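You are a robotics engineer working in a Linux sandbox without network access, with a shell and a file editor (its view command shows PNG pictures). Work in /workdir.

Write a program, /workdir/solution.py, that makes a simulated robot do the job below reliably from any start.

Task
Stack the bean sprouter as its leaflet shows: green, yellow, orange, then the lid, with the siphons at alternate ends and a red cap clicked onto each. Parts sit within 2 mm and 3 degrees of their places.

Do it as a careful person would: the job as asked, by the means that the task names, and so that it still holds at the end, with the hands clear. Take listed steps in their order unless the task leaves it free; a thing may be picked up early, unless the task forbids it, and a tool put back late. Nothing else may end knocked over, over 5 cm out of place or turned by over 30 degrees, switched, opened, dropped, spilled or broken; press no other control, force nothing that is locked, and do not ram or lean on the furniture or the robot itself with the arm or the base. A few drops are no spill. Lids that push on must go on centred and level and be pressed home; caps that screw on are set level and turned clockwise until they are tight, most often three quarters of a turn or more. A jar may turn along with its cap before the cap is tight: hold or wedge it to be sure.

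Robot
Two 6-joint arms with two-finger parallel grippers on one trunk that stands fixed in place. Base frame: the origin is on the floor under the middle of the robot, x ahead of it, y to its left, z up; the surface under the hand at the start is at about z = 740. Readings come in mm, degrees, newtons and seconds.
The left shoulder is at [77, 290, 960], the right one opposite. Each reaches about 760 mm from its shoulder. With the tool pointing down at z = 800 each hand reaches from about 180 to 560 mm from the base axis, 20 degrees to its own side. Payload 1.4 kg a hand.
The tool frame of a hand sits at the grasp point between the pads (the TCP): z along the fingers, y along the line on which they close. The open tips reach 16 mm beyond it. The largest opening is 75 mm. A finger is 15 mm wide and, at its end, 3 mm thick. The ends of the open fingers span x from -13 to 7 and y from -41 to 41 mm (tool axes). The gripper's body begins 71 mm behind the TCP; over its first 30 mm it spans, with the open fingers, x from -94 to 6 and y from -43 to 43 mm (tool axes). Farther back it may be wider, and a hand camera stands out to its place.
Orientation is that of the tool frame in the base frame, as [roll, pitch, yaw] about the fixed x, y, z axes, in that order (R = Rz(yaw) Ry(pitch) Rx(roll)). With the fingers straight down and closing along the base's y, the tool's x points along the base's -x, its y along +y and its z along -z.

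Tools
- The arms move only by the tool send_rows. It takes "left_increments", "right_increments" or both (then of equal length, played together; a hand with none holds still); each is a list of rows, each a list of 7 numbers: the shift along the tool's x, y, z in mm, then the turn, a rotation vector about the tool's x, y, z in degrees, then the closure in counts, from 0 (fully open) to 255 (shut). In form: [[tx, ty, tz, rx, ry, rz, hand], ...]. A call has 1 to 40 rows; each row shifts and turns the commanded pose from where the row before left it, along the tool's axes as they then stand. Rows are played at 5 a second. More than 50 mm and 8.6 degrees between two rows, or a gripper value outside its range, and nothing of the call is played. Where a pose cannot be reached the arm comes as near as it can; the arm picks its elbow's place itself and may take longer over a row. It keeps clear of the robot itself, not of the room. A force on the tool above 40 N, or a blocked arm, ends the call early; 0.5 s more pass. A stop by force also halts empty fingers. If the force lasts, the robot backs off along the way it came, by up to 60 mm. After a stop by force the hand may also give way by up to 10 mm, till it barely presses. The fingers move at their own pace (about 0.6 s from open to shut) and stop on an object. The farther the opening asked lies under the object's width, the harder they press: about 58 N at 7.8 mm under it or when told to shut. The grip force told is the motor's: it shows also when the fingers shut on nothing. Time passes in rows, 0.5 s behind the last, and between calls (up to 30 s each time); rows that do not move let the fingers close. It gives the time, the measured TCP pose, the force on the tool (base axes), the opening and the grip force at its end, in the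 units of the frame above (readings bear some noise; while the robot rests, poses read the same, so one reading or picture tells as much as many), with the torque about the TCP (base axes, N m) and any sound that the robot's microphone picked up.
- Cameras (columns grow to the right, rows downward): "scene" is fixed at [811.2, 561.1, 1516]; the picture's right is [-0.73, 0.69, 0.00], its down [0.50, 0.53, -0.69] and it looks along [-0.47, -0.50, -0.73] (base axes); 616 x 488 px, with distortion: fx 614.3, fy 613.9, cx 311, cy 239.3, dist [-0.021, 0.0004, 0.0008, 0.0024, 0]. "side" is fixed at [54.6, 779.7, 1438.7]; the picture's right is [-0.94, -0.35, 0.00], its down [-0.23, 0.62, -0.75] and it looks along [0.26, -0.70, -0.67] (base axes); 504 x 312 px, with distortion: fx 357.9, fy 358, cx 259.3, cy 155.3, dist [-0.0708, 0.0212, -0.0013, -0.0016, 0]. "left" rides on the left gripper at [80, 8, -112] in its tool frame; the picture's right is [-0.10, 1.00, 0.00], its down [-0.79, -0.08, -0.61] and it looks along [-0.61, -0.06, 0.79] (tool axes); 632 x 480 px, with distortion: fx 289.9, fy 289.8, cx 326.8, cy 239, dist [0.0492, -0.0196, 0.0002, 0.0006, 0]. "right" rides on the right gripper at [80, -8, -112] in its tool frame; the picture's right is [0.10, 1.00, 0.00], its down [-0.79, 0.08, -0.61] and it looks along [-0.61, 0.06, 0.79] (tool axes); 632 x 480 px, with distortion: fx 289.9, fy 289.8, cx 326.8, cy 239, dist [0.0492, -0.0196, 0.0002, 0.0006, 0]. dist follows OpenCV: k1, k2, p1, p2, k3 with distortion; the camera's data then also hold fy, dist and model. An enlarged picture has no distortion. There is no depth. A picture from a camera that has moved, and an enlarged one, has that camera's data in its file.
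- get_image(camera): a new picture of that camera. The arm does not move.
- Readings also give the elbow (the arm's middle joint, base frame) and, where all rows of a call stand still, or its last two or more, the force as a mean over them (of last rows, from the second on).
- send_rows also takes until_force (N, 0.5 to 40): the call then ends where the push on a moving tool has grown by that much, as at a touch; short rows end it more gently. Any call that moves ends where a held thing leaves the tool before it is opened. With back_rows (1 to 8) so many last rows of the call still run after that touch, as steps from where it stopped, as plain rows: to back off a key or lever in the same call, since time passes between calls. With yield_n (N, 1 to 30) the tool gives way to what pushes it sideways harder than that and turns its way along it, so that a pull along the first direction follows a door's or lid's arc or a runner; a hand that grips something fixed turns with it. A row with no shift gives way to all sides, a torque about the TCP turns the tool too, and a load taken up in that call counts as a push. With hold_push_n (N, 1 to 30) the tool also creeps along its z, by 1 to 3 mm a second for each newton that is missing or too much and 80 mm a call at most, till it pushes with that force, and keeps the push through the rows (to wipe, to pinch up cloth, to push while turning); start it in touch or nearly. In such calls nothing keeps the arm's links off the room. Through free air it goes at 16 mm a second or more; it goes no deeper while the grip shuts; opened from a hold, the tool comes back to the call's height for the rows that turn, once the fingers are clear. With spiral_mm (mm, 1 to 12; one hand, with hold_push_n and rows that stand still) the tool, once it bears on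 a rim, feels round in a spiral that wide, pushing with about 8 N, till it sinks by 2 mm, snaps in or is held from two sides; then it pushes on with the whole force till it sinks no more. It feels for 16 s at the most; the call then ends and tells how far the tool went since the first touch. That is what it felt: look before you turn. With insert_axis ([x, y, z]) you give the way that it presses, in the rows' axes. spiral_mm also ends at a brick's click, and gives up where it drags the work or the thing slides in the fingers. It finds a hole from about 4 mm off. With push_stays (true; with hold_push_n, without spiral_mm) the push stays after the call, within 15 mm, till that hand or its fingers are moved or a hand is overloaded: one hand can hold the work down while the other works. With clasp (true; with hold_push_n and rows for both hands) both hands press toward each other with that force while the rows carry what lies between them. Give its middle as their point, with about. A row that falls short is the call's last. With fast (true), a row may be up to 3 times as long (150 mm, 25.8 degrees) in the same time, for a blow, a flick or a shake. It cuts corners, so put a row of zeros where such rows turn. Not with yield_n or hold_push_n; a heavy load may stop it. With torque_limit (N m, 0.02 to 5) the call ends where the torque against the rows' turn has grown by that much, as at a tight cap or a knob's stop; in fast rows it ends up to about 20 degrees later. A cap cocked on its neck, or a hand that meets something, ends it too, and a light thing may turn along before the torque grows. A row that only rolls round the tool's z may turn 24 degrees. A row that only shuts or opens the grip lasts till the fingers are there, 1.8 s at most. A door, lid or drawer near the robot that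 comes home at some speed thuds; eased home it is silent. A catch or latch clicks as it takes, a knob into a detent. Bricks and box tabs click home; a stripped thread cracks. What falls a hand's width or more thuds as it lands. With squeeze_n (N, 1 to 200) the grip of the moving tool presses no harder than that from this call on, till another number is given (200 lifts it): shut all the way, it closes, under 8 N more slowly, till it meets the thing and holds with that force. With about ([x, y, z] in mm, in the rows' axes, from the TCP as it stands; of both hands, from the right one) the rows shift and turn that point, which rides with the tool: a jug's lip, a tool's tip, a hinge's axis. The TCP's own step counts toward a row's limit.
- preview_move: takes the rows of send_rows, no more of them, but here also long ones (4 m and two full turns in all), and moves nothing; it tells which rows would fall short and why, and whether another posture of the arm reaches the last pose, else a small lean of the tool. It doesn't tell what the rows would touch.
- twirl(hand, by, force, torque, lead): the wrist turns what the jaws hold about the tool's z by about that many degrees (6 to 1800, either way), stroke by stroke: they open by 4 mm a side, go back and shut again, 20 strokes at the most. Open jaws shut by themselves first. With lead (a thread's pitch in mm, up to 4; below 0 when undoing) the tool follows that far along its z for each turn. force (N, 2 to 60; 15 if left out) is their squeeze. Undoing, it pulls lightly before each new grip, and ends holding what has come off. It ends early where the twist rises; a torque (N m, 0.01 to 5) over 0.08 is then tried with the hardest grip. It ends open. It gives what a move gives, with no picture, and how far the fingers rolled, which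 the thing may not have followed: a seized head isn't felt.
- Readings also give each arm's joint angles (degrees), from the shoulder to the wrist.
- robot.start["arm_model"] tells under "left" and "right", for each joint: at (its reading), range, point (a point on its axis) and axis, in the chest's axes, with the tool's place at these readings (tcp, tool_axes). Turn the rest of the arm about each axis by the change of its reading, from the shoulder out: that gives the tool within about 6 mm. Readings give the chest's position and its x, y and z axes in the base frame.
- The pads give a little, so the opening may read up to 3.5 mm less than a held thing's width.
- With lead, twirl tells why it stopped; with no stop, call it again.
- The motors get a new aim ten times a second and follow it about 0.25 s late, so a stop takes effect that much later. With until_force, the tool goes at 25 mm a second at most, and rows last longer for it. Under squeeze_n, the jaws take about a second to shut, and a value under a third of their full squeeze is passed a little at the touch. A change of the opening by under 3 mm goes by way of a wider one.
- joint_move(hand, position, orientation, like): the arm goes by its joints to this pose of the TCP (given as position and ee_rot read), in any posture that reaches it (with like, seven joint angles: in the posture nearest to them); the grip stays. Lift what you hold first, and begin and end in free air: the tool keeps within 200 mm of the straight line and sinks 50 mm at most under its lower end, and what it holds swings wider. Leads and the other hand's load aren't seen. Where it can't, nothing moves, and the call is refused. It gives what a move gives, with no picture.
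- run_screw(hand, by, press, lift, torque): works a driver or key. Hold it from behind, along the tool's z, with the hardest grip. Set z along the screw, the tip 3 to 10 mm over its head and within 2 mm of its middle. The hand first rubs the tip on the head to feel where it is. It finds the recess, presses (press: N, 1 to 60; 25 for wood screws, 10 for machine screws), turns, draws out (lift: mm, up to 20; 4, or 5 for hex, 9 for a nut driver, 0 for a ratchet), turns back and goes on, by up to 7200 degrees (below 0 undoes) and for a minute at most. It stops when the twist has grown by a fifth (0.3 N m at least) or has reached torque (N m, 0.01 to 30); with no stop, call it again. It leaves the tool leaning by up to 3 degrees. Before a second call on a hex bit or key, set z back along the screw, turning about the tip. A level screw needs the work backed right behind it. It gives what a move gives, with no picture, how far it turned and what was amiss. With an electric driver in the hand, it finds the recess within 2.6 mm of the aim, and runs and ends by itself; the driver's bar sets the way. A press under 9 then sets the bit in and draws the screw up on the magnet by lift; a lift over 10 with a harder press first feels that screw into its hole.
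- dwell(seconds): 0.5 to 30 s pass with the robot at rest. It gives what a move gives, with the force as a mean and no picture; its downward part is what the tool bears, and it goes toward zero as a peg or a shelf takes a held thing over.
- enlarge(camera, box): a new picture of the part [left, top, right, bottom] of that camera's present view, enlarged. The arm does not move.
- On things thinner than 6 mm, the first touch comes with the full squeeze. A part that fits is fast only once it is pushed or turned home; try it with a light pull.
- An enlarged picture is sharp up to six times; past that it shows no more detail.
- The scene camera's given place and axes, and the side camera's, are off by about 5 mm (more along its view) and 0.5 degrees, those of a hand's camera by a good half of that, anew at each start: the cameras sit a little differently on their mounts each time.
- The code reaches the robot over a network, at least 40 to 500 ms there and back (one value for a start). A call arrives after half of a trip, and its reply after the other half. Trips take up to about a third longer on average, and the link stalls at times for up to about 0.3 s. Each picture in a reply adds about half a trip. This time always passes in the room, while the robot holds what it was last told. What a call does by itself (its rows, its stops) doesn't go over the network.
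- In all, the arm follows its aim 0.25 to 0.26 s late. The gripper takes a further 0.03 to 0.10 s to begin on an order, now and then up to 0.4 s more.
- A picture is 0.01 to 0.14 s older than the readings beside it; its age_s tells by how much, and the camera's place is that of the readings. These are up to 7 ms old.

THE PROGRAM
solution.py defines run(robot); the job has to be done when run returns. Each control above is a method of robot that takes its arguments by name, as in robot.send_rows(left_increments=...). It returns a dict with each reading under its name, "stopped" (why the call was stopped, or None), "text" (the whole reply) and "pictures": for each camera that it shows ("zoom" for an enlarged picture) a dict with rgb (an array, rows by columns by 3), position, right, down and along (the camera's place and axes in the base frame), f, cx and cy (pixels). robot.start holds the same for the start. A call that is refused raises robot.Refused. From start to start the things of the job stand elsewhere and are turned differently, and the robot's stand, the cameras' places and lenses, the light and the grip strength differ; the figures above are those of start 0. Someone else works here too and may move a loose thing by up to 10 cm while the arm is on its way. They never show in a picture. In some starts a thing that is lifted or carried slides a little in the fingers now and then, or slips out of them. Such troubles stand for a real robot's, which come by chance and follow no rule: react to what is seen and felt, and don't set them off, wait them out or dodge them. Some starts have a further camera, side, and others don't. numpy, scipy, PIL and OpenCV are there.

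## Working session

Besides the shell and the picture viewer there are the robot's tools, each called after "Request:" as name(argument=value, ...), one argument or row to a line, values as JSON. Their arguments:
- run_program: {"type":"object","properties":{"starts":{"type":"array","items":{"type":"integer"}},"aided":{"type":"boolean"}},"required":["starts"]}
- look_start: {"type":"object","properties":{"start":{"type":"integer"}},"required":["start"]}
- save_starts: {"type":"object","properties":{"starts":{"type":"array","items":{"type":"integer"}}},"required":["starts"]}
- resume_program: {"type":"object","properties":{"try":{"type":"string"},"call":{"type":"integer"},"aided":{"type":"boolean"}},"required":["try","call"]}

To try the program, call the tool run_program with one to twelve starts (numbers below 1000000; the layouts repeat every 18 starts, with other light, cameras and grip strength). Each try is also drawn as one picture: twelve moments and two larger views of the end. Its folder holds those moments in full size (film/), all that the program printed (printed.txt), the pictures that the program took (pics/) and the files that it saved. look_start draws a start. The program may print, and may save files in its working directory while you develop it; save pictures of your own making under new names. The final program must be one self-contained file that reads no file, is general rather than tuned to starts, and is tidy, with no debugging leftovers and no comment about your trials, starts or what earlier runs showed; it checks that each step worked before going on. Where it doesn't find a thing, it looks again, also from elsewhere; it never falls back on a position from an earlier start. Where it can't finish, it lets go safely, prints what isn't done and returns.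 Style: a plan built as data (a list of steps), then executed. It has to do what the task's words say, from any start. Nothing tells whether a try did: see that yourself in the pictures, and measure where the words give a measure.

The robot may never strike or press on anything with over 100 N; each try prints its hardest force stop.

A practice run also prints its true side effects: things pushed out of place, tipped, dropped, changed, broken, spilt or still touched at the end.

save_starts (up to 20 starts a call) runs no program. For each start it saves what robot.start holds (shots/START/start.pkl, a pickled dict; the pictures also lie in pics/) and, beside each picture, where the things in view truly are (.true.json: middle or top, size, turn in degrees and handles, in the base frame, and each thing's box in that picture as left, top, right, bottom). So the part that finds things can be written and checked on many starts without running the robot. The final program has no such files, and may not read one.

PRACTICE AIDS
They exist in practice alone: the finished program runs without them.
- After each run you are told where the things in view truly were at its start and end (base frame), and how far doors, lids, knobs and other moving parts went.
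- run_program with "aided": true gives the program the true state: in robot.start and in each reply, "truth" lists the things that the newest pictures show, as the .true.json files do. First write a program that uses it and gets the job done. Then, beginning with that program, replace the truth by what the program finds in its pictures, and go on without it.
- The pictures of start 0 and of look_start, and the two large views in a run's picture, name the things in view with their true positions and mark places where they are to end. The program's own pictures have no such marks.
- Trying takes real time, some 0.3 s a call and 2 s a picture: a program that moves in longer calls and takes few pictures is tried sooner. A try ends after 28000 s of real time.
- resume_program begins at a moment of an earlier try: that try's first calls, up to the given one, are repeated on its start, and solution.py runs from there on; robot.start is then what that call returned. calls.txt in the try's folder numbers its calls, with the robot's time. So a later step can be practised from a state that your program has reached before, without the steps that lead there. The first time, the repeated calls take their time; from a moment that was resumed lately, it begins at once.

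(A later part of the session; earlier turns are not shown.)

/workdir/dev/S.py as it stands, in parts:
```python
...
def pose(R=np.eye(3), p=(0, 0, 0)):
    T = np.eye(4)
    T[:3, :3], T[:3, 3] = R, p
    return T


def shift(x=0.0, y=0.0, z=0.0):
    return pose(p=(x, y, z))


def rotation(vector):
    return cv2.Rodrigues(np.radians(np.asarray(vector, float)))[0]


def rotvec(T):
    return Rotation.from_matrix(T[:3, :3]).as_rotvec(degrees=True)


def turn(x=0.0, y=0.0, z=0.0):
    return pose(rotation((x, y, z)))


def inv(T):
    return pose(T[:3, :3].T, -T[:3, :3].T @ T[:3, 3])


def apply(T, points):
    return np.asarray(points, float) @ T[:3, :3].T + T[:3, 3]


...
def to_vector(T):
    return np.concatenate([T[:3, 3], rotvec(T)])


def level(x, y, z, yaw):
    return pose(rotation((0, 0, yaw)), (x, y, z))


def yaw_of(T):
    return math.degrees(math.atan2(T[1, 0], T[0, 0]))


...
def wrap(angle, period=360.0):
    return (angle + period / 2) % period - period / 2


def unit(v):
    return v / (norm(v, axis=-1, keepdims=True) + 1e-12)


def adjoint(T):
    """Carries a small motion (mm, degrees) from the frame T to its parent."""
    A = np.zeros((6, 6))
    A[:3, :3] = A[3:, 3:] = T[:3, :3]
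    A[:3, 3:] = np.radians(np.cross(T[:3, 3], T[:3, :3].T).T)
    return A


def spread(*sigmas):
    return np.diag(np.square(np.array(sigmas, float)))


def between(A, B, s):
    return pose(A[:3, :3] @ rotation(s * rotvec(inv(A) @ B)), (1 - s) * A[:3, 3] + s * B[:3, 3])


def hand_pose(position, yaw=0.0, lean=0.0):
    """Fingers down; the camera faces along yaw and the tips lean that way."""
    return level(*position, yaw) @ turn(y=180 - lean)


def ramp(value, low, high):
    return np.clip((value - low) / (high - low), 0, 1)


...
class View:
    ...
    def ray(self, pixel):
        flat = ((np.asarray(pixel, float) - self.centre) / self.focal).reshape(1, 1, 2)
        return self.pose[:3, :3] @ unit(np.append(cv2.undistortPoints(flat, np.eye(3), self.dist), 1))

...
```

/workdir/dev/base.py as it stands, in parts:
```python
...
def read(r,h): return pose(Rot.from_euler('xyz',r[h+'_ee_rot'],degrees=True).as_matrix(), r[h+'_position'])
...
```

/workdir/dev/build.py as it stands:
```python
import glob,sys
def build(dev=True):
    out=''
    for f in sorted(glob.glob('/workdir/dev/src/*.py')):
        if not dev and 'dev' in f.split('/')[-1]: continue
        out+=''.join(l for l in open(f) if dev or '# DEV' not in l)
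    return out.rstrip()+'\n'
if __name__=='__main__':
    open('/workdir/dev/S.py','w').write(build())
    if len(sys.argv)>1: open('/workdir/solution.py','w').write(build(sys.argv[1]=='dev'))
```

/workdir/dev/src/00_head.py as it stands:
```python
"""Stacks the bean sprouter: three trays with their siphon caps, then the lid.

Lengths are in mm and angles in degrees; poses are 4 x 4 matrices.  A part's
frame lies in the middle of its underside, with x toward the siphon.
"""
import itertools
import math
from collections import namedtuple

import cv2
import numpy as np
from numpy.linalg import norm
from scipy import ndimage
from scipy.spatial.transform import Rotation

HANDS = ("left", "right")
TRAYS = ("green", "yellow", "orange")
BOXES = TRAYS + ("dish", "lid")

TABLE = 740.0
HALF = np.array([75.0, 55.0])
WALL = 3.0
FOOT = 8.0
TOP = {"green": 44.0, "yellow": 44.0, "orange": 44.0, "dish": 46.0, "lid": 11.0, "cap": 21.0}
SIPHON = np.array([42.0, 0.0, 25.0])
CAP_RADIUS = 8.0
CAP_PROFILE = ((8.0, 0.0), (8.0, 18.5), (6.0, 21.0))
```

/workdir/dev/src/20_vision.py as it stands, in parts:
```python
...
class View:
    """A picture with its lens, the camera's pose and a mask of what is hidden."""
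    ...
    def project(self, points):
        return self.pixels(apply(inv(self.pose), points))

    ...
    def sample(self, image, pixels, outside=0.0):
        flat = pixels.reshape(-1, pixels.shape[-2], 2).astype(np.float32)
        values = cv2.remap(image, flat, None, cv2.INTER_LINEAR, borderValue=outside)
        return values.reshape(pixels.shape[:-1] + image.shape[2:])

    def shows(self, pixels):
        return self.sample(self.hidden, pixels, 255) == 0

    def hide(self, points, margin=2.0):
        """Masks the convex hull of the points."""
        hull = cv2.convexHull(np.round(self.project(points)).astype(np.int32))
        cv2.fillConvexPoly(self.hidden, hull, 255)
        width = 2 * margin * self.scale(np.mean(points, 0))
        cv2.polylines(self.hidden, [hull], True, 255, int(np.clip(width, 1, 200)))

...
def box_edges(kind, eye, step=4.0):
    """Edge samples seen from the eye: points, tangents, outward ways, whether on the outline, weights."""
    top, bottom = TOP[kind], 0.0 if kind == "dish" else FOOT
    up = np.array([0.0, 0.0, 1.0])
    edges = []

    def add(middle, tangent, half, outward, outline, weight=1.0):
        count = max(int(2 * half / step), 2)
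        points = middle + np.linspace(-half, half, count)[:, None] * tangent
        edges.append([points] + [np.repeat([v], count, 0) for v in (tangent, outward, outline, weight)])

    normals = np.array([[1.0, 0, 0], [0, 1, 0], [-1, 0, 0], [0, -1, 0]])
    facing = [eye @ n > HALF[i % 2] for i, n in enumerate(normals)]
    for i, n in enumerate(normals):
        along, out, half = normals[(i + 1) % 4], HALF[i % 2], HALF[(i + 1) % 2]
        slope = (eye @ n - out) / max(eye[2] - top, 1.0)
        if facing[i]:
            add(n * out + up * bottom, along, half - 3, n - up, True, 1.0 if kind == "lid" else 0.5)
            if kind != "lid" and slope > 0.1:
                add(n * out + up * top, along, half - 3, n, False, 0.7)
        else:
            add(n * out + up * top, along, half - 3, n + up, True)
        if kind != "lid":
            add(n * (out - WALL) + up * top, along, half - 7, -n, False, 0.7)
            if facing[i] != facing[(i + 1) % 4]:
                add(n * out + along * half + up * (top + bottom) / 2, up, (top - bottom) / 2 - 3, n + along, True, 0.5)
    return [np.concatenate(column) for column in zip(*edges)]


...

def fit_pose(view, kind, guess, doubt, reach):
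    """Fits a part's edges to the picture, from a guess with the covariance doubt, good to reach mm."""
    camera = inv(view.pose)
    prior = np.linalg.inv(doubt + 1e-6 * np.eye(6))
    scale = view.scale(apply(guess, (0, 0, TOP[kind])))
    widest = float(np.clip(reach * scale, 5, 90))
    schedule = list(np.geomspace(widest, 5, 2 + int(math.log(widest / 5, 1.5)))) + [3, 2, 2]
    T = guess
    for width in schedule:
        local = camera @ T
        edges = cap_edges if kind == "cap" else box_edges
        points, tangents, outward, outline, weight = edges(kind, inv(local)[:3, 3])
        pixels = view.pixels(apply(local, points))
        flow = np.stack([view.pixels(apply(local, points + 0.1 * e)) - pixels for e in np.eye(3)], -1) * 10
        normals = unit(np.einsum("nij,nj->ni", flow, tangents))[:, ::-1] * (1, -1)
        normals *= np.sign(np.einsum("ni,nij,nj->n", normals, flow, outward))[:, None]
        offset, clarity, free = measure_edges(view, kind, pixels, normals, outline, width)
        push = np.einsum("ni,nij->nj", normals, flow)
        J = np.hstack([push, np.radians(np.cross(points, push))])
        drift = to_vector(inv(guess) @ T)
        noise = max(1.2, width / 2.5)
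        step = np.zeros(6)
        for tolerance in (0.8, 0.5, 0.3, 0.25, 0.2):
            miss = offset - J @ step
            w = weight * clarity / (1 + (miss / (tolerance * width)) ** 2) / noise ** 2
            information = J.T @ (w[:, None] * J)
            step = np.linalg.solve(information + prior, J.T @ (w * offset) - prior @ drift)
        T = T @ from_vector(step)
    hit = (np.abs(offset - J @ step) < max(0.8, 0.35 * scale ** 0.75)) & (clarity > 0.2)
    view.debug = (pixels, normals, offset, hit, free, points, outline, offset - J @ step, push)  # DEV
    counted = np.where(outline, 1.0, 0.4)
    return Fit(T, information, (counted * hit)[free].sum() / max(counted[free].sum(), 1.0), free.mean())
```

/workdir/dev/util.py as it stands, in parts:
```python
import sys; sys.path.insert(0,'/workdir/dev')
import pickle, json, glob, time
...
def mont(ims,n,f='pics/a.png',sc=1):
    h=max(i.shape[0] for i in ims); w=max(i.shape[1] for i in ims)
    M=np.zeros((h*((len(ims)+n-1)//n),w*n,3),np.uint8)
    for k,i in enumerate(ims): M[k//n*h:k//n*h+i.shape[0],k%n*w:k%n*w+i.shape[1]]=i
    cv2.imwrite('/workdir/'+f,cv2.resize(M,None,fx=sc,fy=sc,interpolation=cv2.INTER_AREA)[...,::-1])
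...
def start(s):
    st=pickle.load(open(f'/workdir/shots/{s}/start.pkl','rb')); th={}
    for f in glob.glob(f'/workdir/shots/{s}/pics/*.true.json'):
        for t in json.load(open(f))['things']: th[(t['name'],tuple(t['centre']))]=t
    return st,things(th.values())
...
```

View /workdir/pics/a.png

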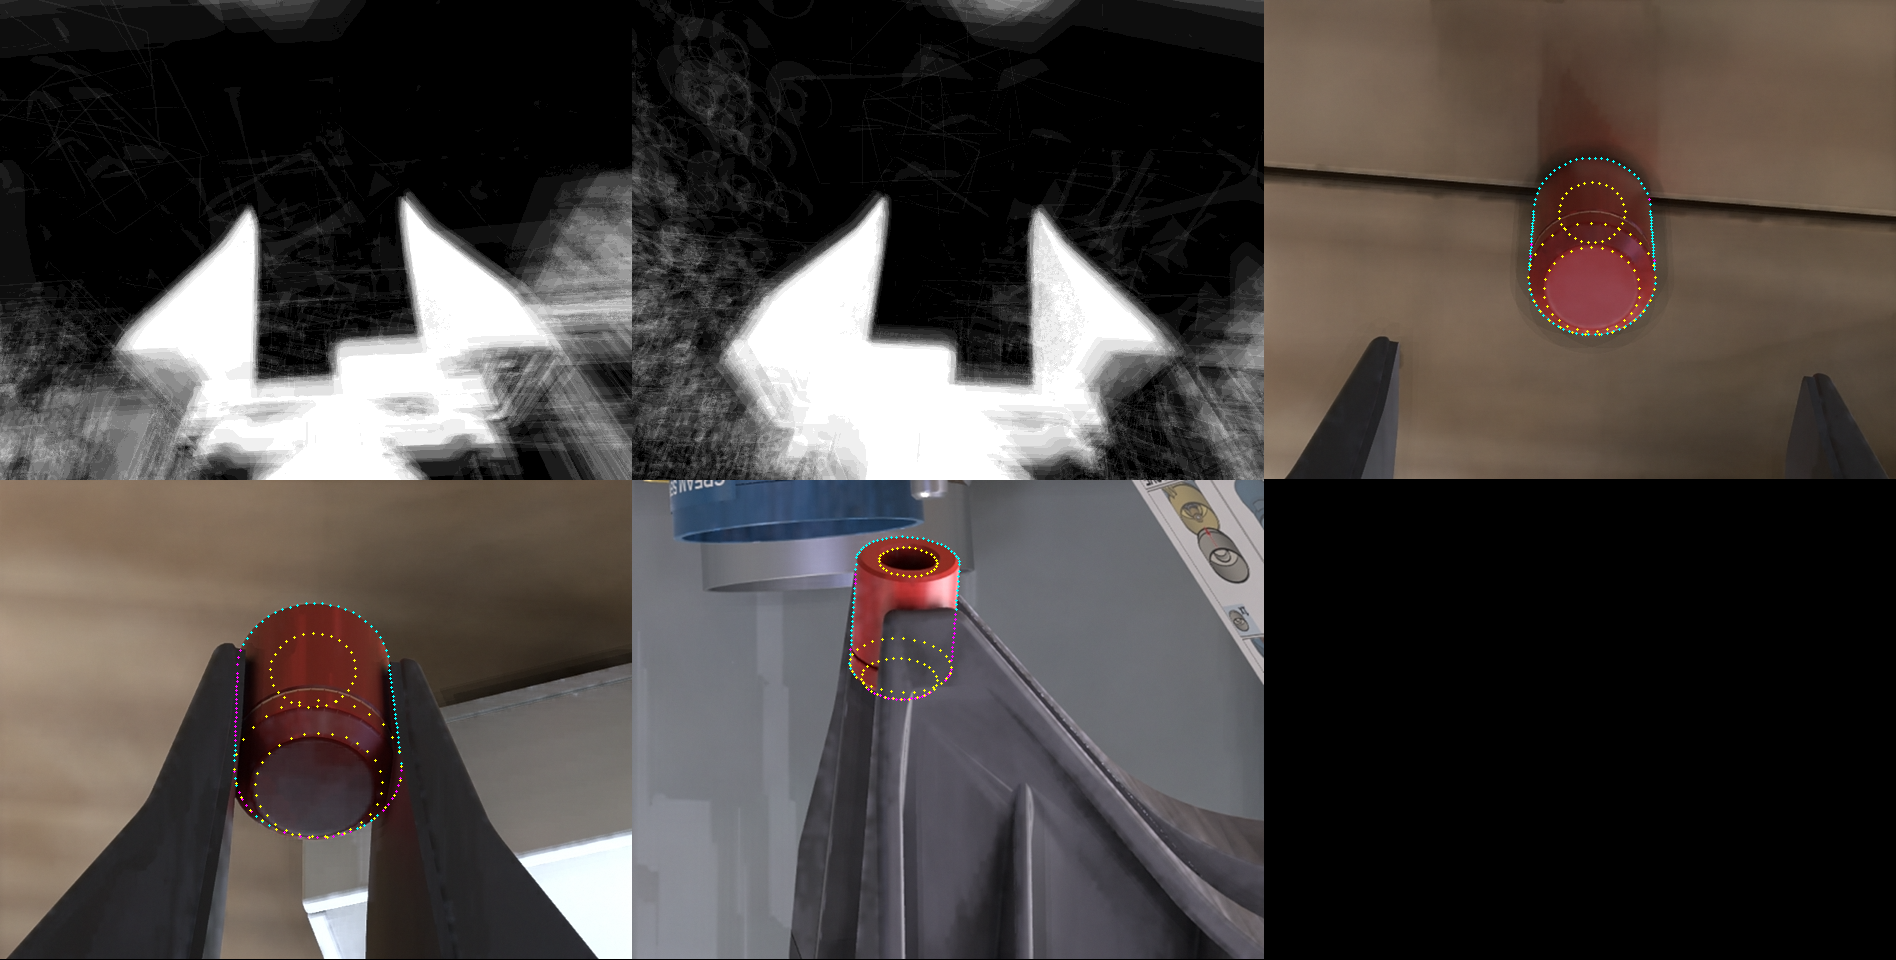

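```bash
cd /workdir; cat > dev/src/30_arm.py <<'E'

# ------------------------------------------------------ arms and their shapes

class Kinematics:
    """One arm: a turning base, three pitching joints, a wrist swing and the tool's roll."""

    def __init__(self, start, hand):
        model = start["arm_model"][hand]
        chest = pose(np.array(start["chest axes"]).T, start["chest position"])
        self.moving = [i for i, (low, high) in enumerate(model["range"]) if high > low]
        self.at = np.array(model["at"])[self.moving]
        self.limits = np.array(model["range"])[self.moving]
        self.points = apply(chest, np.array(model["point"])[self.moving])
        self.axes = unit(np.array(model["axis"])[self.moving] @ chest[:3, :3].T)
        self.home = chest @ pose(Rotation.from_matrix(np.array(model["tool_axes"]).T).as_matrix(), model["tcp"])
        self.base = self.points[0]
        wrist = self.points[5] + self.axes[5] * ((self.points[4] - self.points[5]) @ self.axes[5])
        self.wrist = apply(inv(self.home), wrist)
        self.shoulder = np.array([norm(self.points[1, :2] - self.base[:2]), self.points[1, 2]])
        self.links = norm(np.diff(np.vstack([self.points[1:4], wrist]), axis=0), axis=1)
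        swing = np.cross(self.home[:3, 2], self.axes[1]) @ self.axes[4]
        self.signs = np.sign([self.axes[0, 2], 1, 1, 1, swing, self.axes[5] @ self.home[:3, 2]])
        self.zero = self.at - self.signs * self.solve(self.home)[0]

    def forward(self, joints):
        T = np.eye(4)
        for axis, point, angle in zip(self.axes, self.points, joints - self.at):
            R = rotation(axis * angle)
            T = T @ pose(R, point - R @ point)
        return T @ self.home

    def solve(self, T):
        """For one or many poses: the links' angles, the reach to spare, and shoulder, elbow and wrist."""
        up = np.array([0.0, 0.0, 1.0])
        wrist = T[..., :3, :3] @ self.wrist + T[..., :3, 3]
        out = unit((wrist - self.base) * (1, 1, 0))
        across, along = np.cross(up, out), T[..., :3, 2]
        swing = np.sum(along * across, -1)
        last = unit(along - swing[..., None] * across)
        shoulder = self.base * (1, 1, 0) + out * self.shoulder[0] + up * self.shoulder[1]
        knuckle = wrist - self.links[2] * last
        span = knuckle - shoulder
        a, b, c = self.links[0], self.links[1], norm(span, axis=-1)
        bend = np.arccos(np.clip((c * c - a * a - b * b) / (2 * a * b), -1, 1))
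        upper = np.arctan2(np.sum(span * out, -1), span[..., 2]) - np.arctan2(b * np.sin(bend), a + b * np.cos(bend))
        pitch = np.arctan2(np.sum(last * out, -1), last[..., 2]) % (2 * np.pi)
        roll = np.arctan2(np.sum(T[..., :3, 0] * across, -1), np.sum(T[..., :3, 1] * across, -1))
        angles = [np.arctan2(out[..., 1], out[..., 0]), upper, bend, pitch - upper - bend, np.arcsin(swing), roll]
        elbow = shoulder + a * (out * np.sin(upper)[..., None] + up * np.cos(upper)[..., None])
        return np.degrees(np.stack(angles, -1)), a + b - c, np.stack([shoulder, elbow, knuckle], -2)

    def inverse(self, T):
        return self.zero + self.signs * self.solve(T)[0]

    def margin(self, T):
        """Degrees left to the nearest joint limit, or mm to full stretch if that is less."""
        angles, spare, _ = self.solve(T)
        joints = self.zero + self.signs * angles
        return np.minimum(np.minimum(joints - self.limits[:, 0], self.limits[:, 1] - joints).min(-1), spare)

    def balls(self, poses, gap):
        """Balls (x, y, z, radius) that cover the hand and the arm at each of the poses."""
        poses = np.reshape(poses, (-1, 4, 4))
        shoulder, elbow, knuckle = self.solve(poses)[2].transpose(1, 0, 2)
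        links = [a + (b - a) * s for a, b in ((shoulder, elbow), (elbow, knuckle)) for s in (0.4, 0.7, 1)]
        links = np.dstack([np.stack(links, 1), np.tile([45, 45, 55, 45, 50, 55], (len(poses), 1))])
        return np.hstack([place_balls(poses, hand_balls(gap)), links])

    def arc(self, A, B):
        """Poses from A to B that swing about the base and turn the hand the way its joint allows."""
        ends = []
        for T in (A, B):
            x, y, z = apply(T, self.wrist) - self.base
            bearing = math.degrees(math.atan2(y, x))
            yaw = math.degrees(math.atan2(-T[0, 1], T[1, 1]))
            ends.append((np.array([bearing, math.hypot(x, y), z, bearing + wrap(yaw - bearing)]), turn(z=-yaw) @ T))
        (a, rest_a), (b, rest_b) = ends
        turning = max(abs(b[3] - a[3]), norm(rotvec(inv(rest_a) @ rest_b)))
        poses = []
        for s in np.linspace(0, 1, 2 + int(max(norm(B[:3, 3] - A[:3, 3]) / 25, turning / 6)))[1:]:
            bearing, radius, z, yaw = a + (b - a) * s
            R = (turn(z=yaw) @ between(rest_a, rest_b, s))[:3, :3]
            poses.append(pose(R, self.base + apply(turn(z=bearing), (radius, 0, z)) - R @ self.wrist))
        return poses


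def hand_balls(gap):
    finger = [(x, y, z, r) for z, xs, y, r in ((13, (1, -3), 2, 3), (4, (2, -5, -12), 3, 4),
                                               (-8, (1, -11, -22), 4.5, 5.5), (-24, (-2, -17, -32), 8, 9),
                                               (-48, (-8, -32, -58), 13, 15)) for x in xs]
    balls = [(x, side * (gap / 2 + y), z, r) for x, y, z, r in finger for side in (-1, 1)]
    balls += [(x, y, -82, 25) for x in (-17, -44, -71) for y in (-24, 24)]
    balls += [(-44, 0, -125, 36), (-44, 0, -175, 58), (10, 0, -120, 14), (48, 0, -120, 14), (88, 0, -122, 26)]
    return np.array(balls, float)


def place_balls(poses, balls):
    centres = np.einsum("nij,mj->nmi", poses[:, :3, :3], balls[:, :3]) + poses[:, None, :3, 3]
    return np.dstack([centres, np.tile(balls[:, 3], (len(poses), 1))])


def part_blocks(kind, T, solid=False):
    """A part as blocks, each a pose with half sizes."""
    (x, y), top = HALF, TOP[kind]
    if kind == "cap":
        blocks = [((0, 0, top / 2), (CAP_RADIUS - 1, CAP_RADIUS - 1, top / 2))]
    elif kind == "lid":
        blocks = [((0, 0, top / 2), (x, y, top / 2)), ((0, 0, HANDLE[2] / 2), (*HANDLE[:2], HANDLE[2] / 2))]
    elif solid:
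        blocks = [((0, 0, top / 2), (x, y, top / 2))]
    else:
        blocks = [((0, 0, FLOOR[kind] / 2), (x, y, FLOOR[kind] / 2))]
        for side in (-1, 1):
            blocks += [((side * (x - WALL / 2), 0, top / 2), (WALL / 2, y, top / 2)),
                       ((0, side * (y - WALL / 2), top / 2), (x, WALL / 2, top / 2))]
    return [(T @ shift(*centre), np.array(half)) for centre, half in blocks]


def clearance(balls, blocks):
    """The least distance from each set of balls to the blocks."""
    least = np.full(balls.shape[:-2], 1e3)
    for T, half in blocks:
        beyond = np.abs(apply(inv(T), balls[..., :3])) - half
        distance = norm(np.maximum(beyond, 0), axis=-1) + np.minimum(beyond.max(-1), 0)
        least = np.minimum(least, (distance - balls[..., 3]).min(-1))
    return least


def ball_clearance(balls, others):
    others = others.reshape(-1, 4)
    distance = cdist(balls.reshape(-1, 4)[:, :3], others[:, :3]) - others[:, 3]
    return (distance.min(1).reshape(balls.shape[:-1]) - balls[..., 3]).min(-1)


def in_sight(eye, points, blocks, balls):
    """Which of the points no block or ball hides from the eye."""
    way = unit(points - eye)
    length = norm(points - eye, axis=1) - 3
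    nearest = np.clip(way @ (balls[:, :3] - eye).T, 0, length[:, None])
    clear = (norm(eye + nearest[..., None] * way[:, None] - balls[:, :3], axis=2) > balls[:, 3] + 2).all(1)
    for T, half in blocks:
        origin, slope = apply(inv(T), eye), way @ T[:3, :3] + 1e-9
        low, high = (-half - origin) / slope, (half - origin) / slope
        enter, leave = np.minimum(low, high).max(1), np.maximum(low, high).min(1)
        clear &= (enter > leave) | (enter > length) | (leave < 0)
    return clear

E
python3 - <<'E'
s=open('dev/src/00_head.py').read()
s=s.replace("from scipy.spatial.transform","from scipy.spatial.distance import cdist\nfrom scipy.spatial.transform")
s=s.replace("SIPHON =",'FLOOR = {"green": 11.0, "yellow": 11.0, "orange": 11.0, "dish": 3.0, "lid": 11.0}\nHANDLE = np.array([25.0, 7.5, 32.0])\nSIPHON =').replace('0.0, 25.0]','0.0, 26.0]')
open('dev/src/00_head.py','w').write(s)
E
python3 dev/build.py
cat > dev/t4.py <<'E'
from util import *
L=pickle.load(open('runs/005_start6/log.pkl','rb'))
K={h:Kinematics(L[0][2],h) for h in HANDS}
print(K['left'].links,K['left'].wrist,K['left'].signs,K['left'].zero,K['right'].signs,K['right'].zero)
for h in HANDS:
    E=[];Q=[]
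    for e in L:
        if e[0]=='move':
            q=np.array(e[2][h+'_joint angles'])[K[h].moving]; R=base.read(e[2],h)
            E.append(to_vector(inv(R)@K[h].forward(q))); Q.append(K[h].inverse(R)-q)
    print(np.abs(E).max(0),np.abs(Q).max(0))
E
python3 dev/t4.py
cat > solution.py <<'E'
import sys,re; sys.path.insert(0,'/workdir/dev')
from S import *
import base
def run(robot):
    h='left'; K=Kinematics(robot.start,h); A=base.read(robot.start,h)
    def prev(poses):
        rows=[];P=A
        for T in poses:
            rows.append([*map(float,to_vector(inv(P)@T)),0]); P=T
        return robot.preview_move(left_increments=rows)['text']
    for y in (50,560):
      for yaw in (0,-60,-110) if y==50 else (0,90):
        for z in (763,820,880,930):
            ps=[hand_pose((330,y,z),yaw)]+[hand_pose((x,y,z),yaw) for x in range(300,60,-8)]
            t=prev(ps); m=re.search(r'rows? (\d+)',t); i=int(m.group(1))-1 if m else -1
            print(y,yaw,z,'x',ps[i][0,3],'margin',K.margin(ps[i]).round(),t[t.find('('):][:70])
    for yaw in (0,-90):
        ps=[hand_pose((300,y,1000),yaw) for y in range(150,-200,-10)]
        t=prev(ps); m=re.search(r'rows? (\d+)',t); i=int(m.group(1))-1 if m else -1
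        o=Kinematics(robot.start,'right').balls(base.read(robot.start,'right'),75)
        print('other',ps[i][1,3],ball_clearance(K.balls(ps[i],75),o),t[t.find('('):][:70])
    print(prev([A]))
E
```

```text
[263.98 252.25  74.06] [ -44.      0.06 -166.24] [-1.  1.  1.  1.  1. -1.] [ -0.     0.01  13.76 -13.77  90.     0.  ] [ 1.  1.  1.  1. -1.  1.] [  0.01   0.    13.75 -13.75  90.     0.  ]
[0.78 0.51 0.57 0.13 0.12 0.15] [0.08 0.13 0.18 0.17 0.1  0.19]
[0.55 0.61 0.63 0.1  0.12 0.11] [0.12 0.14 0.17 0.2  0.16 0.17]
```

Request:
run_program(
  starts=[6],
)

```text
start 6: the program ran to its end; ended at 5 s after 23 calls; force stops 0; side effects: none; picture: runs/006_start6/film.png
truly, at the start (base frame, mm): sprouter drip dish middle [533.0, 99.0, 763.0], turned -159.0 degrees; green seed tray middle [382.0, 299.0, 762.0], turned 79.0 degrees; yellow seed tray middle [572.0, -232.0, 762.0], turned 26.0 degrees; orange seed tray middle [608.0, 293.0, 762.0], turned -17.0 degrees; sprouter lid middle [383.0, -233.0, 756.0], turned 82.0 degrees; siphon cap middle [416.0, 16.0, 750.0], turned -111.0 degrees; siphon cap middle [459.0, -65.0, 750.0], turned 95.0 degrees; siphon cap middle [506.0, -59.0, 750.0], turned -46.0 degrees; cone disc middle [364.0, -425.0, 771.0], turned -90.0 degrees; cone disc middle [454.0, -425.0, 771.0], turned -90.0 degrees; cone disc middle [364.0, -520.0, 771.0], turned -90.0 degrees; red sealing ring middle [554.0, -420.0, 761.0], turned -90.0 degrees
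truly, at the end (base frame, mm): sprouter drip dish middle [533.0, 99.0, 763.0], turned -159.0 degrees; green seed tray middle [382.0, 299.0, 762.0], turned 79.0 degrees; yellow seed tray middle [572.0, -232.0, 762.0], turned 26.0 degrees; orange seed tray middle [608.0, 293.0, 762.0], turned -17.0 degrees; sprouter lid middle [383.0, -233.0, 756.0], turned 82.0 degrees; siphon cap middle [416.0, 16.0, 750.0], turned -111.0 degrees; siphon cap middle [459.0, -65.0, 750.0], turned 95.0 degrees; siphon cap middle [506.0, -59.0, 750.0], turned -46.0 degrees; cone disc middle [364.0, -425.0, 771.0], turned -90.0 degrees; cone disc middle [454.0, -425.0, 771.0], turned -90.0 degrees; cone disc middle [364.0, -520.0, 771.0], turned -90.0 degrees; red sealing ring middle [554.0, -420.0, 761.0], turned -90.0 degrees
50 0 763 x 164.0 margin 45.0 (row 19: the arm would meet the robot's body; short by 7.0 mm and 0.0 
50 0 820 x 164.0 margin 49.0 (row 19: the arm would meet the robot's body; short by 7.0 mm and 0.0 
50 0 880 x 68.0 margin 36.0 h
50 0 930 x 68.0 margin 24.0 h
50 -60 763 x 212.0 margin 57.0 (row 13: the arm would meet the robot's body; short by 10.0 mm and 0.0
50 -60 820 x 204.0 margin 46.0 (row 14: the arm would meet the robot's body; short by 10.0 mm and 0.0
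50 -60 880 x 68.0 margin 35.0 h
50 -60 930 x 68.0 margin 24.0 h
50 -110 763 x 244.0 margin 57.0 (row 9: the arm would meet the robot's body; short by 9.0 mm and 0.0 d
50 -110 820 x 228.0 margin 46.0 (row 11: the arm would meet the robot's body; short by 7.0 mm and 0.0 
50 -110 880 x 68.0 margin 35.0 (row 31: the arm would meet the robot's body; short by 3.0 mm and 0.0 
50 -110 930 x 68.0 margin 24.0 (row 31: the arm would meet the robot's body; short by 3.0 mm and 0.0 
560 0 763 x 68.0 margin 39.0 h
560 0 820 x 68.0 margin 39.0 h
560 0 880 x 68.0 margin 36.0 h
560 0 930 x 68.0 margin 24.0 h
560 90 763 x 68.0 margin 49.0 h
560 90 820 x 68.0 margin 48.0 h
560 90 880 x 68.0 margin 35.0 h
560 90 930 x 68.0 margin 23.0 h
other 10.0 [64.42105207] (row 15: joint 4 at its end (1 is at the shoulder); short by 9.0 mm an
other 10.0 [36.05387805] (row 15: joint 4 at its end (1 is at the shoulder); short by 11.0 mm a
every row is in reach
```

```bash
cd /workdir; cat > dev/t5.py <<'E'
from util import *
def tri(obs):
    A=np.zeros((3,3));b=np.zeros(3)
    for s,u in obs:
        v=View(start(s)[0]['pictures']['scene']); r=v.ray(u); P=np.eye(3)-np.outer(r,r); A+=P; b+=P@v.pose[:3,3]
    return np.linalg.solve(A,b)
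print(tri([(0,(577,277)),(3,(376,352)),(2,(545,148)),(14,(368,398))]),tri([(0,(577,313)),(3,(376,388)),(2,(543,177))]))
ims=[]
for s in (0,3,15,16,2,9):
    st,th=start(s); v=View(st['pictures']['scene']); im=v.rgb.astype(np.uint8).copy()
    def poly(P,c): cv2.polylines(im,[v.project(P).round().astype(np.int32)],True,c,1)
    for z in (806,856): poly([[140,400,z],[140,-400,z],[-140,-400,z],[-140,400,z]],(0,255,255))
    if 'leaflet' in th:
        T=th['leaflet']@turn(z=90)
        poly(apply(T,[[-96,210,0],[-96,-210,0],[40,-210,265],[40,210,265]]),(255,0,255))
    ims.append(im)
mont(ims,3)
E
python3 dev/t5.py
```

```text
[161.45 414.98 863.48] [160.8  436.87 799.09]
```

View /workdir/pics/a.png

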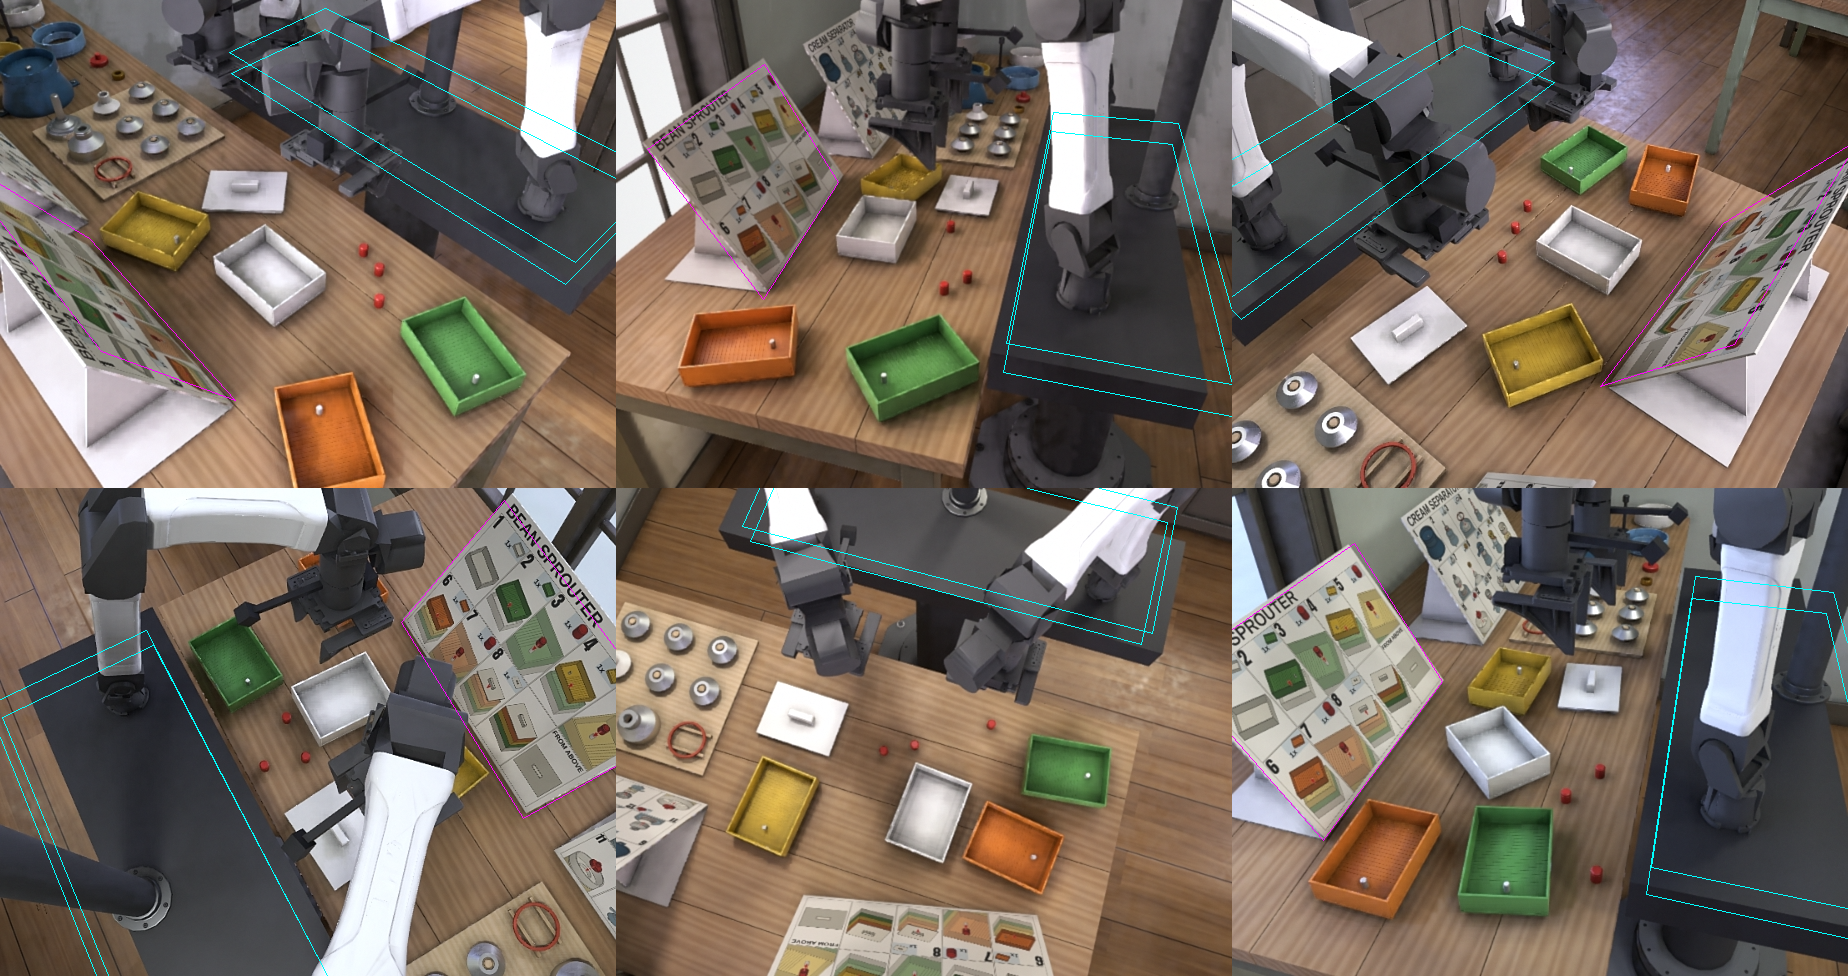

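```bash
cd /workdir; python3 - <<'E'
s=open('dev/src/20_vision.py').read()
s=s.replace('''        if kind != "lid":
            add(n * (out - WALL)''','''        if kind == "lid":
            add(n * (HANDLE[i % 2] - 1) + up * (HANDLE[2] - 1), along, HANDLE[(i + 1) % 2] - 3, n, False, 0.03)
        else:
            add(n * (out - WALL)''')
s=s.replace('''def fit_pose(view, kind, guess, doubt, reach):''','''def fit_pose(view, kind, guess, doubt, reach, blocks=(), balls=np.zeros((0, 4))):''')
s=s.replace('''        push = np.einsum("ni,nij->nj", normals, flow)
''','''        free &= in_sight(view.pose[:3, 3], apply(T, points), blocks, balls)
        push = np.einsum("ni,nij->nj", normals, flow)
''')
s=s.replace("noise = max(1.2, width / 2.5)",'noise = max(math.hypot(1.2, scale * (0.15 if kind == "cap" else 0.8)), width / 2.5)')
s=s.replace("w = weight * clarity /","w = weight * clarity * free /")
s+='''
def plan_view(view, image, z, yaw=0.0):
    """The picture laid on the plane at height z, on a grid turned by yaw, and the grid's points."""
    steps = np.arange(-640, 641, CELL)
    grid = np.stack(np.meshgrid(steps, steps, indexing="ij") + (np.zeros((len(steps),) * 2),), -1)
    points = apply(level(450, 50, z, yaw), grid)
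    pixels = view.project(points)
    return view.sample(image, pixels), view.shows(pixels), points


def turned(image, yaw):
    middle = (image.shape[0] - 1) / 2
    return cv2.warpAffine(image.astype(np.float32), cv2.getRotationMatrix2D((middle, middle), -yaw, 1), image.shape)


def box_candidates(view, kind, z, count=4):
    """The level poses at height z whose outlines best match the part's colour."""
    planes = [plan_view(view, view.tone(kind), z + h) for h in (TOP[kind], 0 if kind == "dish" else FOOT)]
    points = planes[0][2]
    middle = points.mean((0, 1))
    steps = points[:, 0, 0] - middle[0]
    cells = np.round(HALF / CELL).astype(int)
    yaws = np.arange(0, 180, 5.0)
    scores = []
    for yaw in yaws:
        eye = apply(turn(z=-yaw), view.pose[:3, 3] - middle)
        top, bottom = (turned(np.where(seen, tone, np.nan), yaw) for tone, seen, _ in planes)
        score = 0
        for axis, sign in itertools.product((0, 1), (-1, 1)):
            facing = np.expand_dims(sign * (eye[axis] - steps) > 0, 1 - axis)
            tone = np.where(facing, bottom, top)
            fall = np.nan_to_num(ramp(np.roll(tone, sign, axis) - np.roll(tone, -sign, axis), 0.04, 0.25), nan=0.25)
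            fall = ndimage.uniform_filter1d(ndimage.maximum_filter1d(fall, 3, axis) + fall, 2 * cells[1 - axis], 1 - axis)
            score = score + np.roll(fall, -sign * cells[axis], axis) / 8
        filled = cv2.blur(np.nan_to_num(ramp(top, 0.05, 0.3), nan=0.3), tuple(2 * cells[::-1]))
        scores.append(turned(score * ramp(filled, 0.3, 0.85), -yaw))
    best = np.max(scores, 0) * (points[..., 0] > 130) * (points[..., 0] < 800)
    peaks = np.argwhere((best == ndimage.maximum_filter(best, 17)) & (best > 0.3))
    peaks = sorted(map(tuple, peaks), key=lambda cell: -best[cell])[:count]
    return [level(*points[cell][:2], z, yaws[np.argmax([s[cell] for s in scores])]) for cell in peaks]


def red_spots(view):
    """The middle pixel and the area of each red patch."""
    mask = ndimage.binary_closing(view.tone("cap") > 0.55) & (view.hidden == 0)
    _, _, stats, middles = cv2.connectedComponentsWithStats(mask.astype(np.uint8))
    return [(middle, area) for middle, area in zip(middles[1:], stats[1:, cv2.CC_STAT_AREA]) if area >= 12]


def siphon_contrast(view, T):
    """How much whiter the picture is where the tray at T has its siphon than all round it."""
    angles = np.radians(np.arange(0, 360, 30))
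    ring = np.stack([np.cos(angles), np.sin(angles), 0 * angles], 1)
    middles = SIPHON + np.vstack([[0, 0, 0], 1.5 * ring])[:, None]
    white = np.log(view.rgb.min(2) + 20)
    inner, outer = (view.sample(white, view.project(apply(T, middles + r * ring))) for r in (1.5, 8.5))
    return float((inner.mean(1) - np.percentile(outer, 80, axis=1)).max())


def leaflet_foot(view):
    """The middle of the leaflet's lower edge, with x away from the robot, and how well it matches."""
    red, green, _ = np.log(cv2.GaussianBlur(view.rgb, (0, 0), 0.6) + 6).transpose(2, 0, 1)
    half = round(LEAFLET_WIDTH / 2 / CELL)
    best = (None, 0.0)
    for yaw in np.arange(-15, 15.1, 1.5):
        colour, seen, points = plan_view(view, np.dstack([red - green, green]), TABLE, yaw)
        warmth = np.where(seen & (colour[..., 1] > 3.6), colour[..., 0], np.nan)
        step = ramp(np.roll(warmth, 2, 0) - np.roll(warmth, -1, 0), 0.04, 0.13)
        edge = np.nan_to_num(step * ramp(np.roll(warmth, 4, 0), 0.1, 0.17), nan=0.35)
        along = ndimage.uniform_filter1d(edge, 2 * half, 1)
        beside = ndimage.uniform_filter1d(edge, 10, 1)
        score = along - 0.08 * (np.roll(beside, half + 6, 1) + np.roll(beside, -half - 6, 1))
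        score *= (points[..., 0] > 450) & (points[..., 0] < 950) & (np.abs(points[..., 1] - 80) < 300)
        cell = np.unravel_index(np.argmax(score), score.shape)
        if score[cell] > best[1]:
            best = (level(*points[cell], yaw), float(score[cell]))
    return best


def finger_hulls(gap):
    """Convex pieces of the hand as its own camera sees it: both fingertips first."""
    sections = [[(x, y, z) for x, y in ((front, 0), (front, thick), (back, 0))]
                for z, front, back, thick in ((16, 3, -7, 3), (-10, 6, -28, 6.5), (-44, 6, -66, 22), (-66, 6, -90, 29))]
    fingers = [(np.array(a + b) + (0, gap / 2, 0)) * (1, side, 1)
               for a, b in zip(sections, sections[1:]) for side in (-1, 1)]
    return fingers + [np.array(list(itertools.product((6, -40), (-70, 70), (-62, -100))))]


def fingertip_shift(view, outline):
    """By how many pixels the dark fingertip lies off the outline, or None where it can't be told."""
    low = np.round(outline.min(0)).astype(int) - 8
    size = np.round(outline.max(0)).astype(int) - low + (8, -12)
    template = np.zeros(size[::-1] * 4, np.float32)
    cv2.fillConvexPoly(template, cv2.convexHull(np.round((outline - low + 0.5) * 4 - 0.5).astype(np.int32)), 1)
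    template = cv2.resize(template, tuple(size), interpolation=cv2.INTER_AREA)
    patch = view.rgb[low[1] - 15:low[1] + size[1] + 15, low[0] - 15:low[0] + size[0] + 15]
    grey = ramp(patch[..., :2].max(2) - 0.6 * patch[..., 2], 55, 25).astype(np.float32)
    match = cv2.matchTemplate(grey, template, cv2.TM_CCOEFF_NORMED)
    _, quality, _, place = cv2.minMaxLoc(cv2.resize(match, None, fx=5, fy=5, interpolation=cv2.INTER_LANCZOS4))
    view.quality = quality  # DEV
    return (np.array(place) - 2) / 5 - 15 if quality > 0.9 else None

'''
open('dev/src/20_vision.py','w').write(s)
s=open('dev/src/00_head.py').read()
s=s.rstrip()+"\nLEAFLET_WIDTH = 420.0\nCELL = 4.0\n\n"
open('dev/src/00_head.py','w').write(s)
E
python3 dev/build.py
cat > dev/t6.py <<'E'
from util import *
np.set_printoptions(precision=1)
sh={}
for s in range(18):
    st,th=start(s)
    for c in ('scene','left','right'):
        v=View(st['pictures'][c]); o=f'{s} {c[0]}:'; t=time.time()
        balls=np.vstack([Kinematics(st,h).balls(base.read(st,h),75)[0] for h in HANDS if h!=c])
        if c!='scene':
            R=base.read(st,c); H=finger_hulls(75)
            for i in (0,1):
                d=fingertip_shift(v,v.project(apply(R,H[i])))
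                sh.setdefault((c,i),[]).append(np.r_[d if d is not None else [np.nan]*2,v.quality*100])
            for hl in H: v.hide(apply(R,hl),3)
        for k in BOXES:
            for G in box_candidates(v,k,740):
                A=adjoint(inv(G)@v.pose); C=A@(spread(8,8,8,3,3,3) if c!='scene' else spread(5,5,8,.5,.5,.5))@A.T+spread(10,10,.1,.1,.1,5)
                f=fit_pose(v,k,G,C,14,balls=balls)
                e=norm(f.pose[:2,3]-th[k][:2,3]); good=e<(25 if c=='scene' else 55) and abs(wrap(yaw_of(f.pose)-yaw_of(th[k]),180))<9
                if good: o+=f' {k[0]}{f.support:.2f}/{f.seen:.1f}'
                elif f.support>.55 and f.seen>.4: o+=f' !{k}{f.support:.2f}/{f.seen:.1f}'
        T,q=leaflet_foot(v)
        o+=f' L{q:.2f} {T[:2,3].round()}' if T is not None else ''
        if c=='scene' and 'leaflet' in th: o+=f' vs {apply(th["leaflet"],(0,-96,0))[:2].round()}'
        print(o.replace('0.','.'))
print(time.time()-t)
for k,a in sh.items(): print(k,np.nanmean(a,0),np.nanstd(a,0),np.isnan(a).sum()/2)
E
python3 dev/t6.py
```

```text
0 s: g.84/1.0 y.94/1.0 o.77/.8 d.67/1.0 l.84/1.0 !lid.56/1.0 !lid.68/1.0 L.86 [602. -38.] vs [594. -28.]
0 l: g.82/.8 y.91/.9 d.78/.9 !dish.58/.6 l.91/.7 !lid.73/.8 L.54 [592. -42.]
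0 r: y.93/.8 o.48/1.0 d.94/.9 !dish.72/.9 l.94/.9 !lid.82/.9 L.50 [ 581. -157.]
1 s: g.55/.6 l.99/1.0 !lid.65/1.0 L.47 [711.   7.]
1 l: g.62/1.0 y.86/1.0 d.50/.8 l.96/1.0 !lid.62/.8 L.39 [ 543. -22.]
1 r: y.90/.8 !orange.60/.6 l.98/1.0 L.47 [701. 168.]
2 s: g.62/1.0 y.88/1.0 o.89/1.0 d.94/1.0 l.99/1.0 !lid.92/1.0 L1.00 [715. 131.]
2 l: g.63/.9 d.77/.9 l.92/1.0 !lid.76/.7 !lid.59/1.0 !lid.80/.8 L.58 [ 63. -218.]
2 r: y1.00/.4 !orange.77/.6 l.96/.8 L.39 [495. 117.]
3 s: g.84/1.0 y.60/.8 o.82/1.0 d.80/1.0 l.97/1.0 !lid.59/1.0 L.95 [582.  2.] vs [575.  72.]
3 l: y.91/.8 o.75/.7 d.84/.9 l.95/1.0 !lid.82/.9 L.58 [558.  42.]
3 r: y.77/.8 !dish.73/.9 d.75/.7 l.95/.9 !lid.70/.7 !lid.78/.7 L.52 [574.  56.]
4 s: g.75/1.0 y.97/1.0 o.69/1.0 d.99/1.0 l.99/1.0 !lid.86/1.0 L.98 [624. 14.]
4 l: g.74/1.0 d.85/1.0 l.94/1.0 !lid.61/1.0 !lid.60/1.0 L.46 [ 589. -218.]
4 r: y.77/.9 l.95/1.0 L.56 [ 581. -219.]
5 s: g.81/1.0 o.76/1.0 d.78/.7 l.98/.9 L.60 [ 556. -217.] vs [587. 242.]
5 l: g.58/.5 y.74/.9 o.83/.6 d.97/.9 l.88/.7 !lid.80/.9 L.41 [746. 306.]
5 r: y.77/.8 o.89/.6 l.95/1.0 !lid.60/.8 !lid.69/.6 L.50 [579. 317.]
6 s: g.75/1.0 y1.00/1.0 o.55/1.0 d.93/1.0 l.99/1.0 !lid.92/1.0 L.99 [688. -16.]
6 l: g.71/1.0 y.92/.7 d.89/1.0 l.83/.9 L.44 [657. -18.]
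6 r: y.85/.8 l.94/.9 L.41 [659. 168.]
7 s: g.75/1.0 y.96/1.0 o.74/1.0 d.92/1.0 !lid.92/1.0 l1.00/.4 L1.00 [67.  42.]
7 l: g.74/.8 !dish.65/.6 l.87/.7 !lid.59/.8 L.38 [69. 334.]
7 r: y.68/1.0 l.93/1.0 !lid.56/.9 L.52 [522. 355.]
8 s: l.90/1.0 L.55 [57. 166.] vs [552. 176.]
8 l: y.82/.9 o.87/.8 d.76/.8 !lid.84/.8 !lid.70/.8 l.90/.6 L.40 [691. 35.]
8 r: y.80/.9 d.76/1.0 !lid.77/1.0 L.43 [686. 258.]
9 s: g.81/1.0 y.82/1.0 o.95/1.0 d.73/1.0 l.97/1.0 !lid.56/.9 L.99 [589. 17.] vs [591. 171.]
9 l: g.79/1.0 y.94/.6 o.81/.7 d1.00/1.0 l.98/1.0 !lid.63/1.0 L.61 [ 534. -166.]
9 r: y.95/.9 o.84/.5 d.76/.6 l.94/1.0 !lid.60/1.0 L.55 [594. 322.]
10 s: g.82/1.0 o.76/1.0 d.78/1.0 l.90/.9 !lid.61/1.0 !lid.55/.8 !lid.60/1.0 L.94 [667.  58.]
10 l: g.71/1.0 !yellow.73/.7 d.83/.8 l.91/.9 !lid.61/.8 !lid.72/.8 L.43 [667. 24.]
10 r: y.75/.7 o.86/.8 d.82/.7 l.96/1.0 !lid.73/.8 !lid.58/.8 L.51 [652. 139.]
11 s: g.67/1.0 y.94/1.0 o.68/1.0 d.98/1.0 !lid.90/1.0 l.95/.8 L.54 [ 70. -219.]
11 l: g.84/.9 L.35 [639. 144.]
11 r: y.97/.4 l.90/.8 L.42 [653. 309.]
12 s: g.61/.8 y.90/1.0 o.65/1.0 d.84/1.0 l.96/1.0 !lid.74/1.0 L.88 [649. 165.]
12 l: g.64/.9 y.91/.5 o.95/.5 d.85/1.0 l.95/.8 !lid.61/1.0 !lid.60/1.0 L.55 [483. 368.]
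12 r: y.80/.6 d.95/.5 l.98/.9 !lid.88/.5 L.56 [475. 172.]
13 s: g.58/.5 y.93/1.0 o.73/1.0 d.92/1.0 !dish.56/.7 l.97/.8 L.96 [654. 195.]
13 l: g.77/.9 d.95/1.0 l.93/1.0 !lid.81/1.0 !lid.66/1.0 L.65 [633. 317.]
13 r: y.85/.5 o.38/.7 d.63/.7 l.96/.8 !lid.62/.8 L.41 [643. 239.]
14 s: g.84/1.0 !yellow.83/.7 o.87/1.0 d.86/1.0 !lid.92/.6 !lid.93/1.0 L.96 [685. 162.]
14 l: g.54/1.0 d.76/.8 l.95/1.0 !lid.63/1.0 !lid.78/.7 L.52 [ 638. -218.]
14 r: y.78/1.0 o.76/.7 l.97/.9 !lid.58/.7 L.57 [582. 253.]
15 s: g.91/1.0 y.94/1.0 o.69/1.0 d.75/1.0 l.96/1.0 !lid.73/1.0 L.96 [626.  78.] vs [62.  73.]
15 l: g.82/1.0 y.82/.5 o.79/.6 d.81/.8 !dish.56/.6 !lid.55/.8 !lid.59/.8 !lid.70/.7 L.35 [ 647. -13.]
15 r: y.86/.7 d.81/1.0 l.94/.8 !lid.74/1.0 !lid.57/.9 L.64 [622.  62.]
16 s: g.68/.8 d.99/.8 !dish.62/.8 !lid.91/.9 l1.00/.3 L.77 [ 566. -202.] vs [563.  43.]
16 l: y.92/.8 o.82/.6 d1.00/.9 !lid.67/1.0 !lid.75/.7 l.89/.5 L.67 [566.  3.]
16 r: y.90/.8 o.91/.8 d.88/.8 !dish.65/1.0 l.99/1.0 !lid.61/1.0 L.67 [ 543. -142.]
17 s: y.99/.7 o.82/.8 l1.00/.9 L.63 [594.  1.]
17 l: g.78/.9 y.93/.5 o.86/.7 d.93/.9 l.96/1.0 !lid.57/.8 L.36 [ 546. -22.]
17 r: y.91/.8 d.78/.7 !dish.56/.9 l.96/.9 !lid.62/1.0 L.54 [599. -66.]
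1.221012830734253
('left', 0) [ nan  nan 60.7] [nan nan 3.6] 18.0
('left', 1) [ nan  nan 61.6] [nan nan 4.1] 18.0
('right', 0) [ nan  nan 61.9] [nan nan 2.3] 18.0
('right', 1) [ nan  nan 63.4] [nan nan 1.7] 18.0/workdir/dev/t6.py:27: RuntimeWarning: Mean of empty slice
  for k,a in sh.items(): print(k,np.nanmean(a,0),np.nanstd(a,0),np.isnan(a).sum()/2)
numpy/lib/_nanfunctions_impl.py:2015: RuntimeWarning: Degrees of freedom <= 0 for slice.
  var = nanvar(a, axis=axis, dtype=dtype, out=out, ddof=ddof,
```

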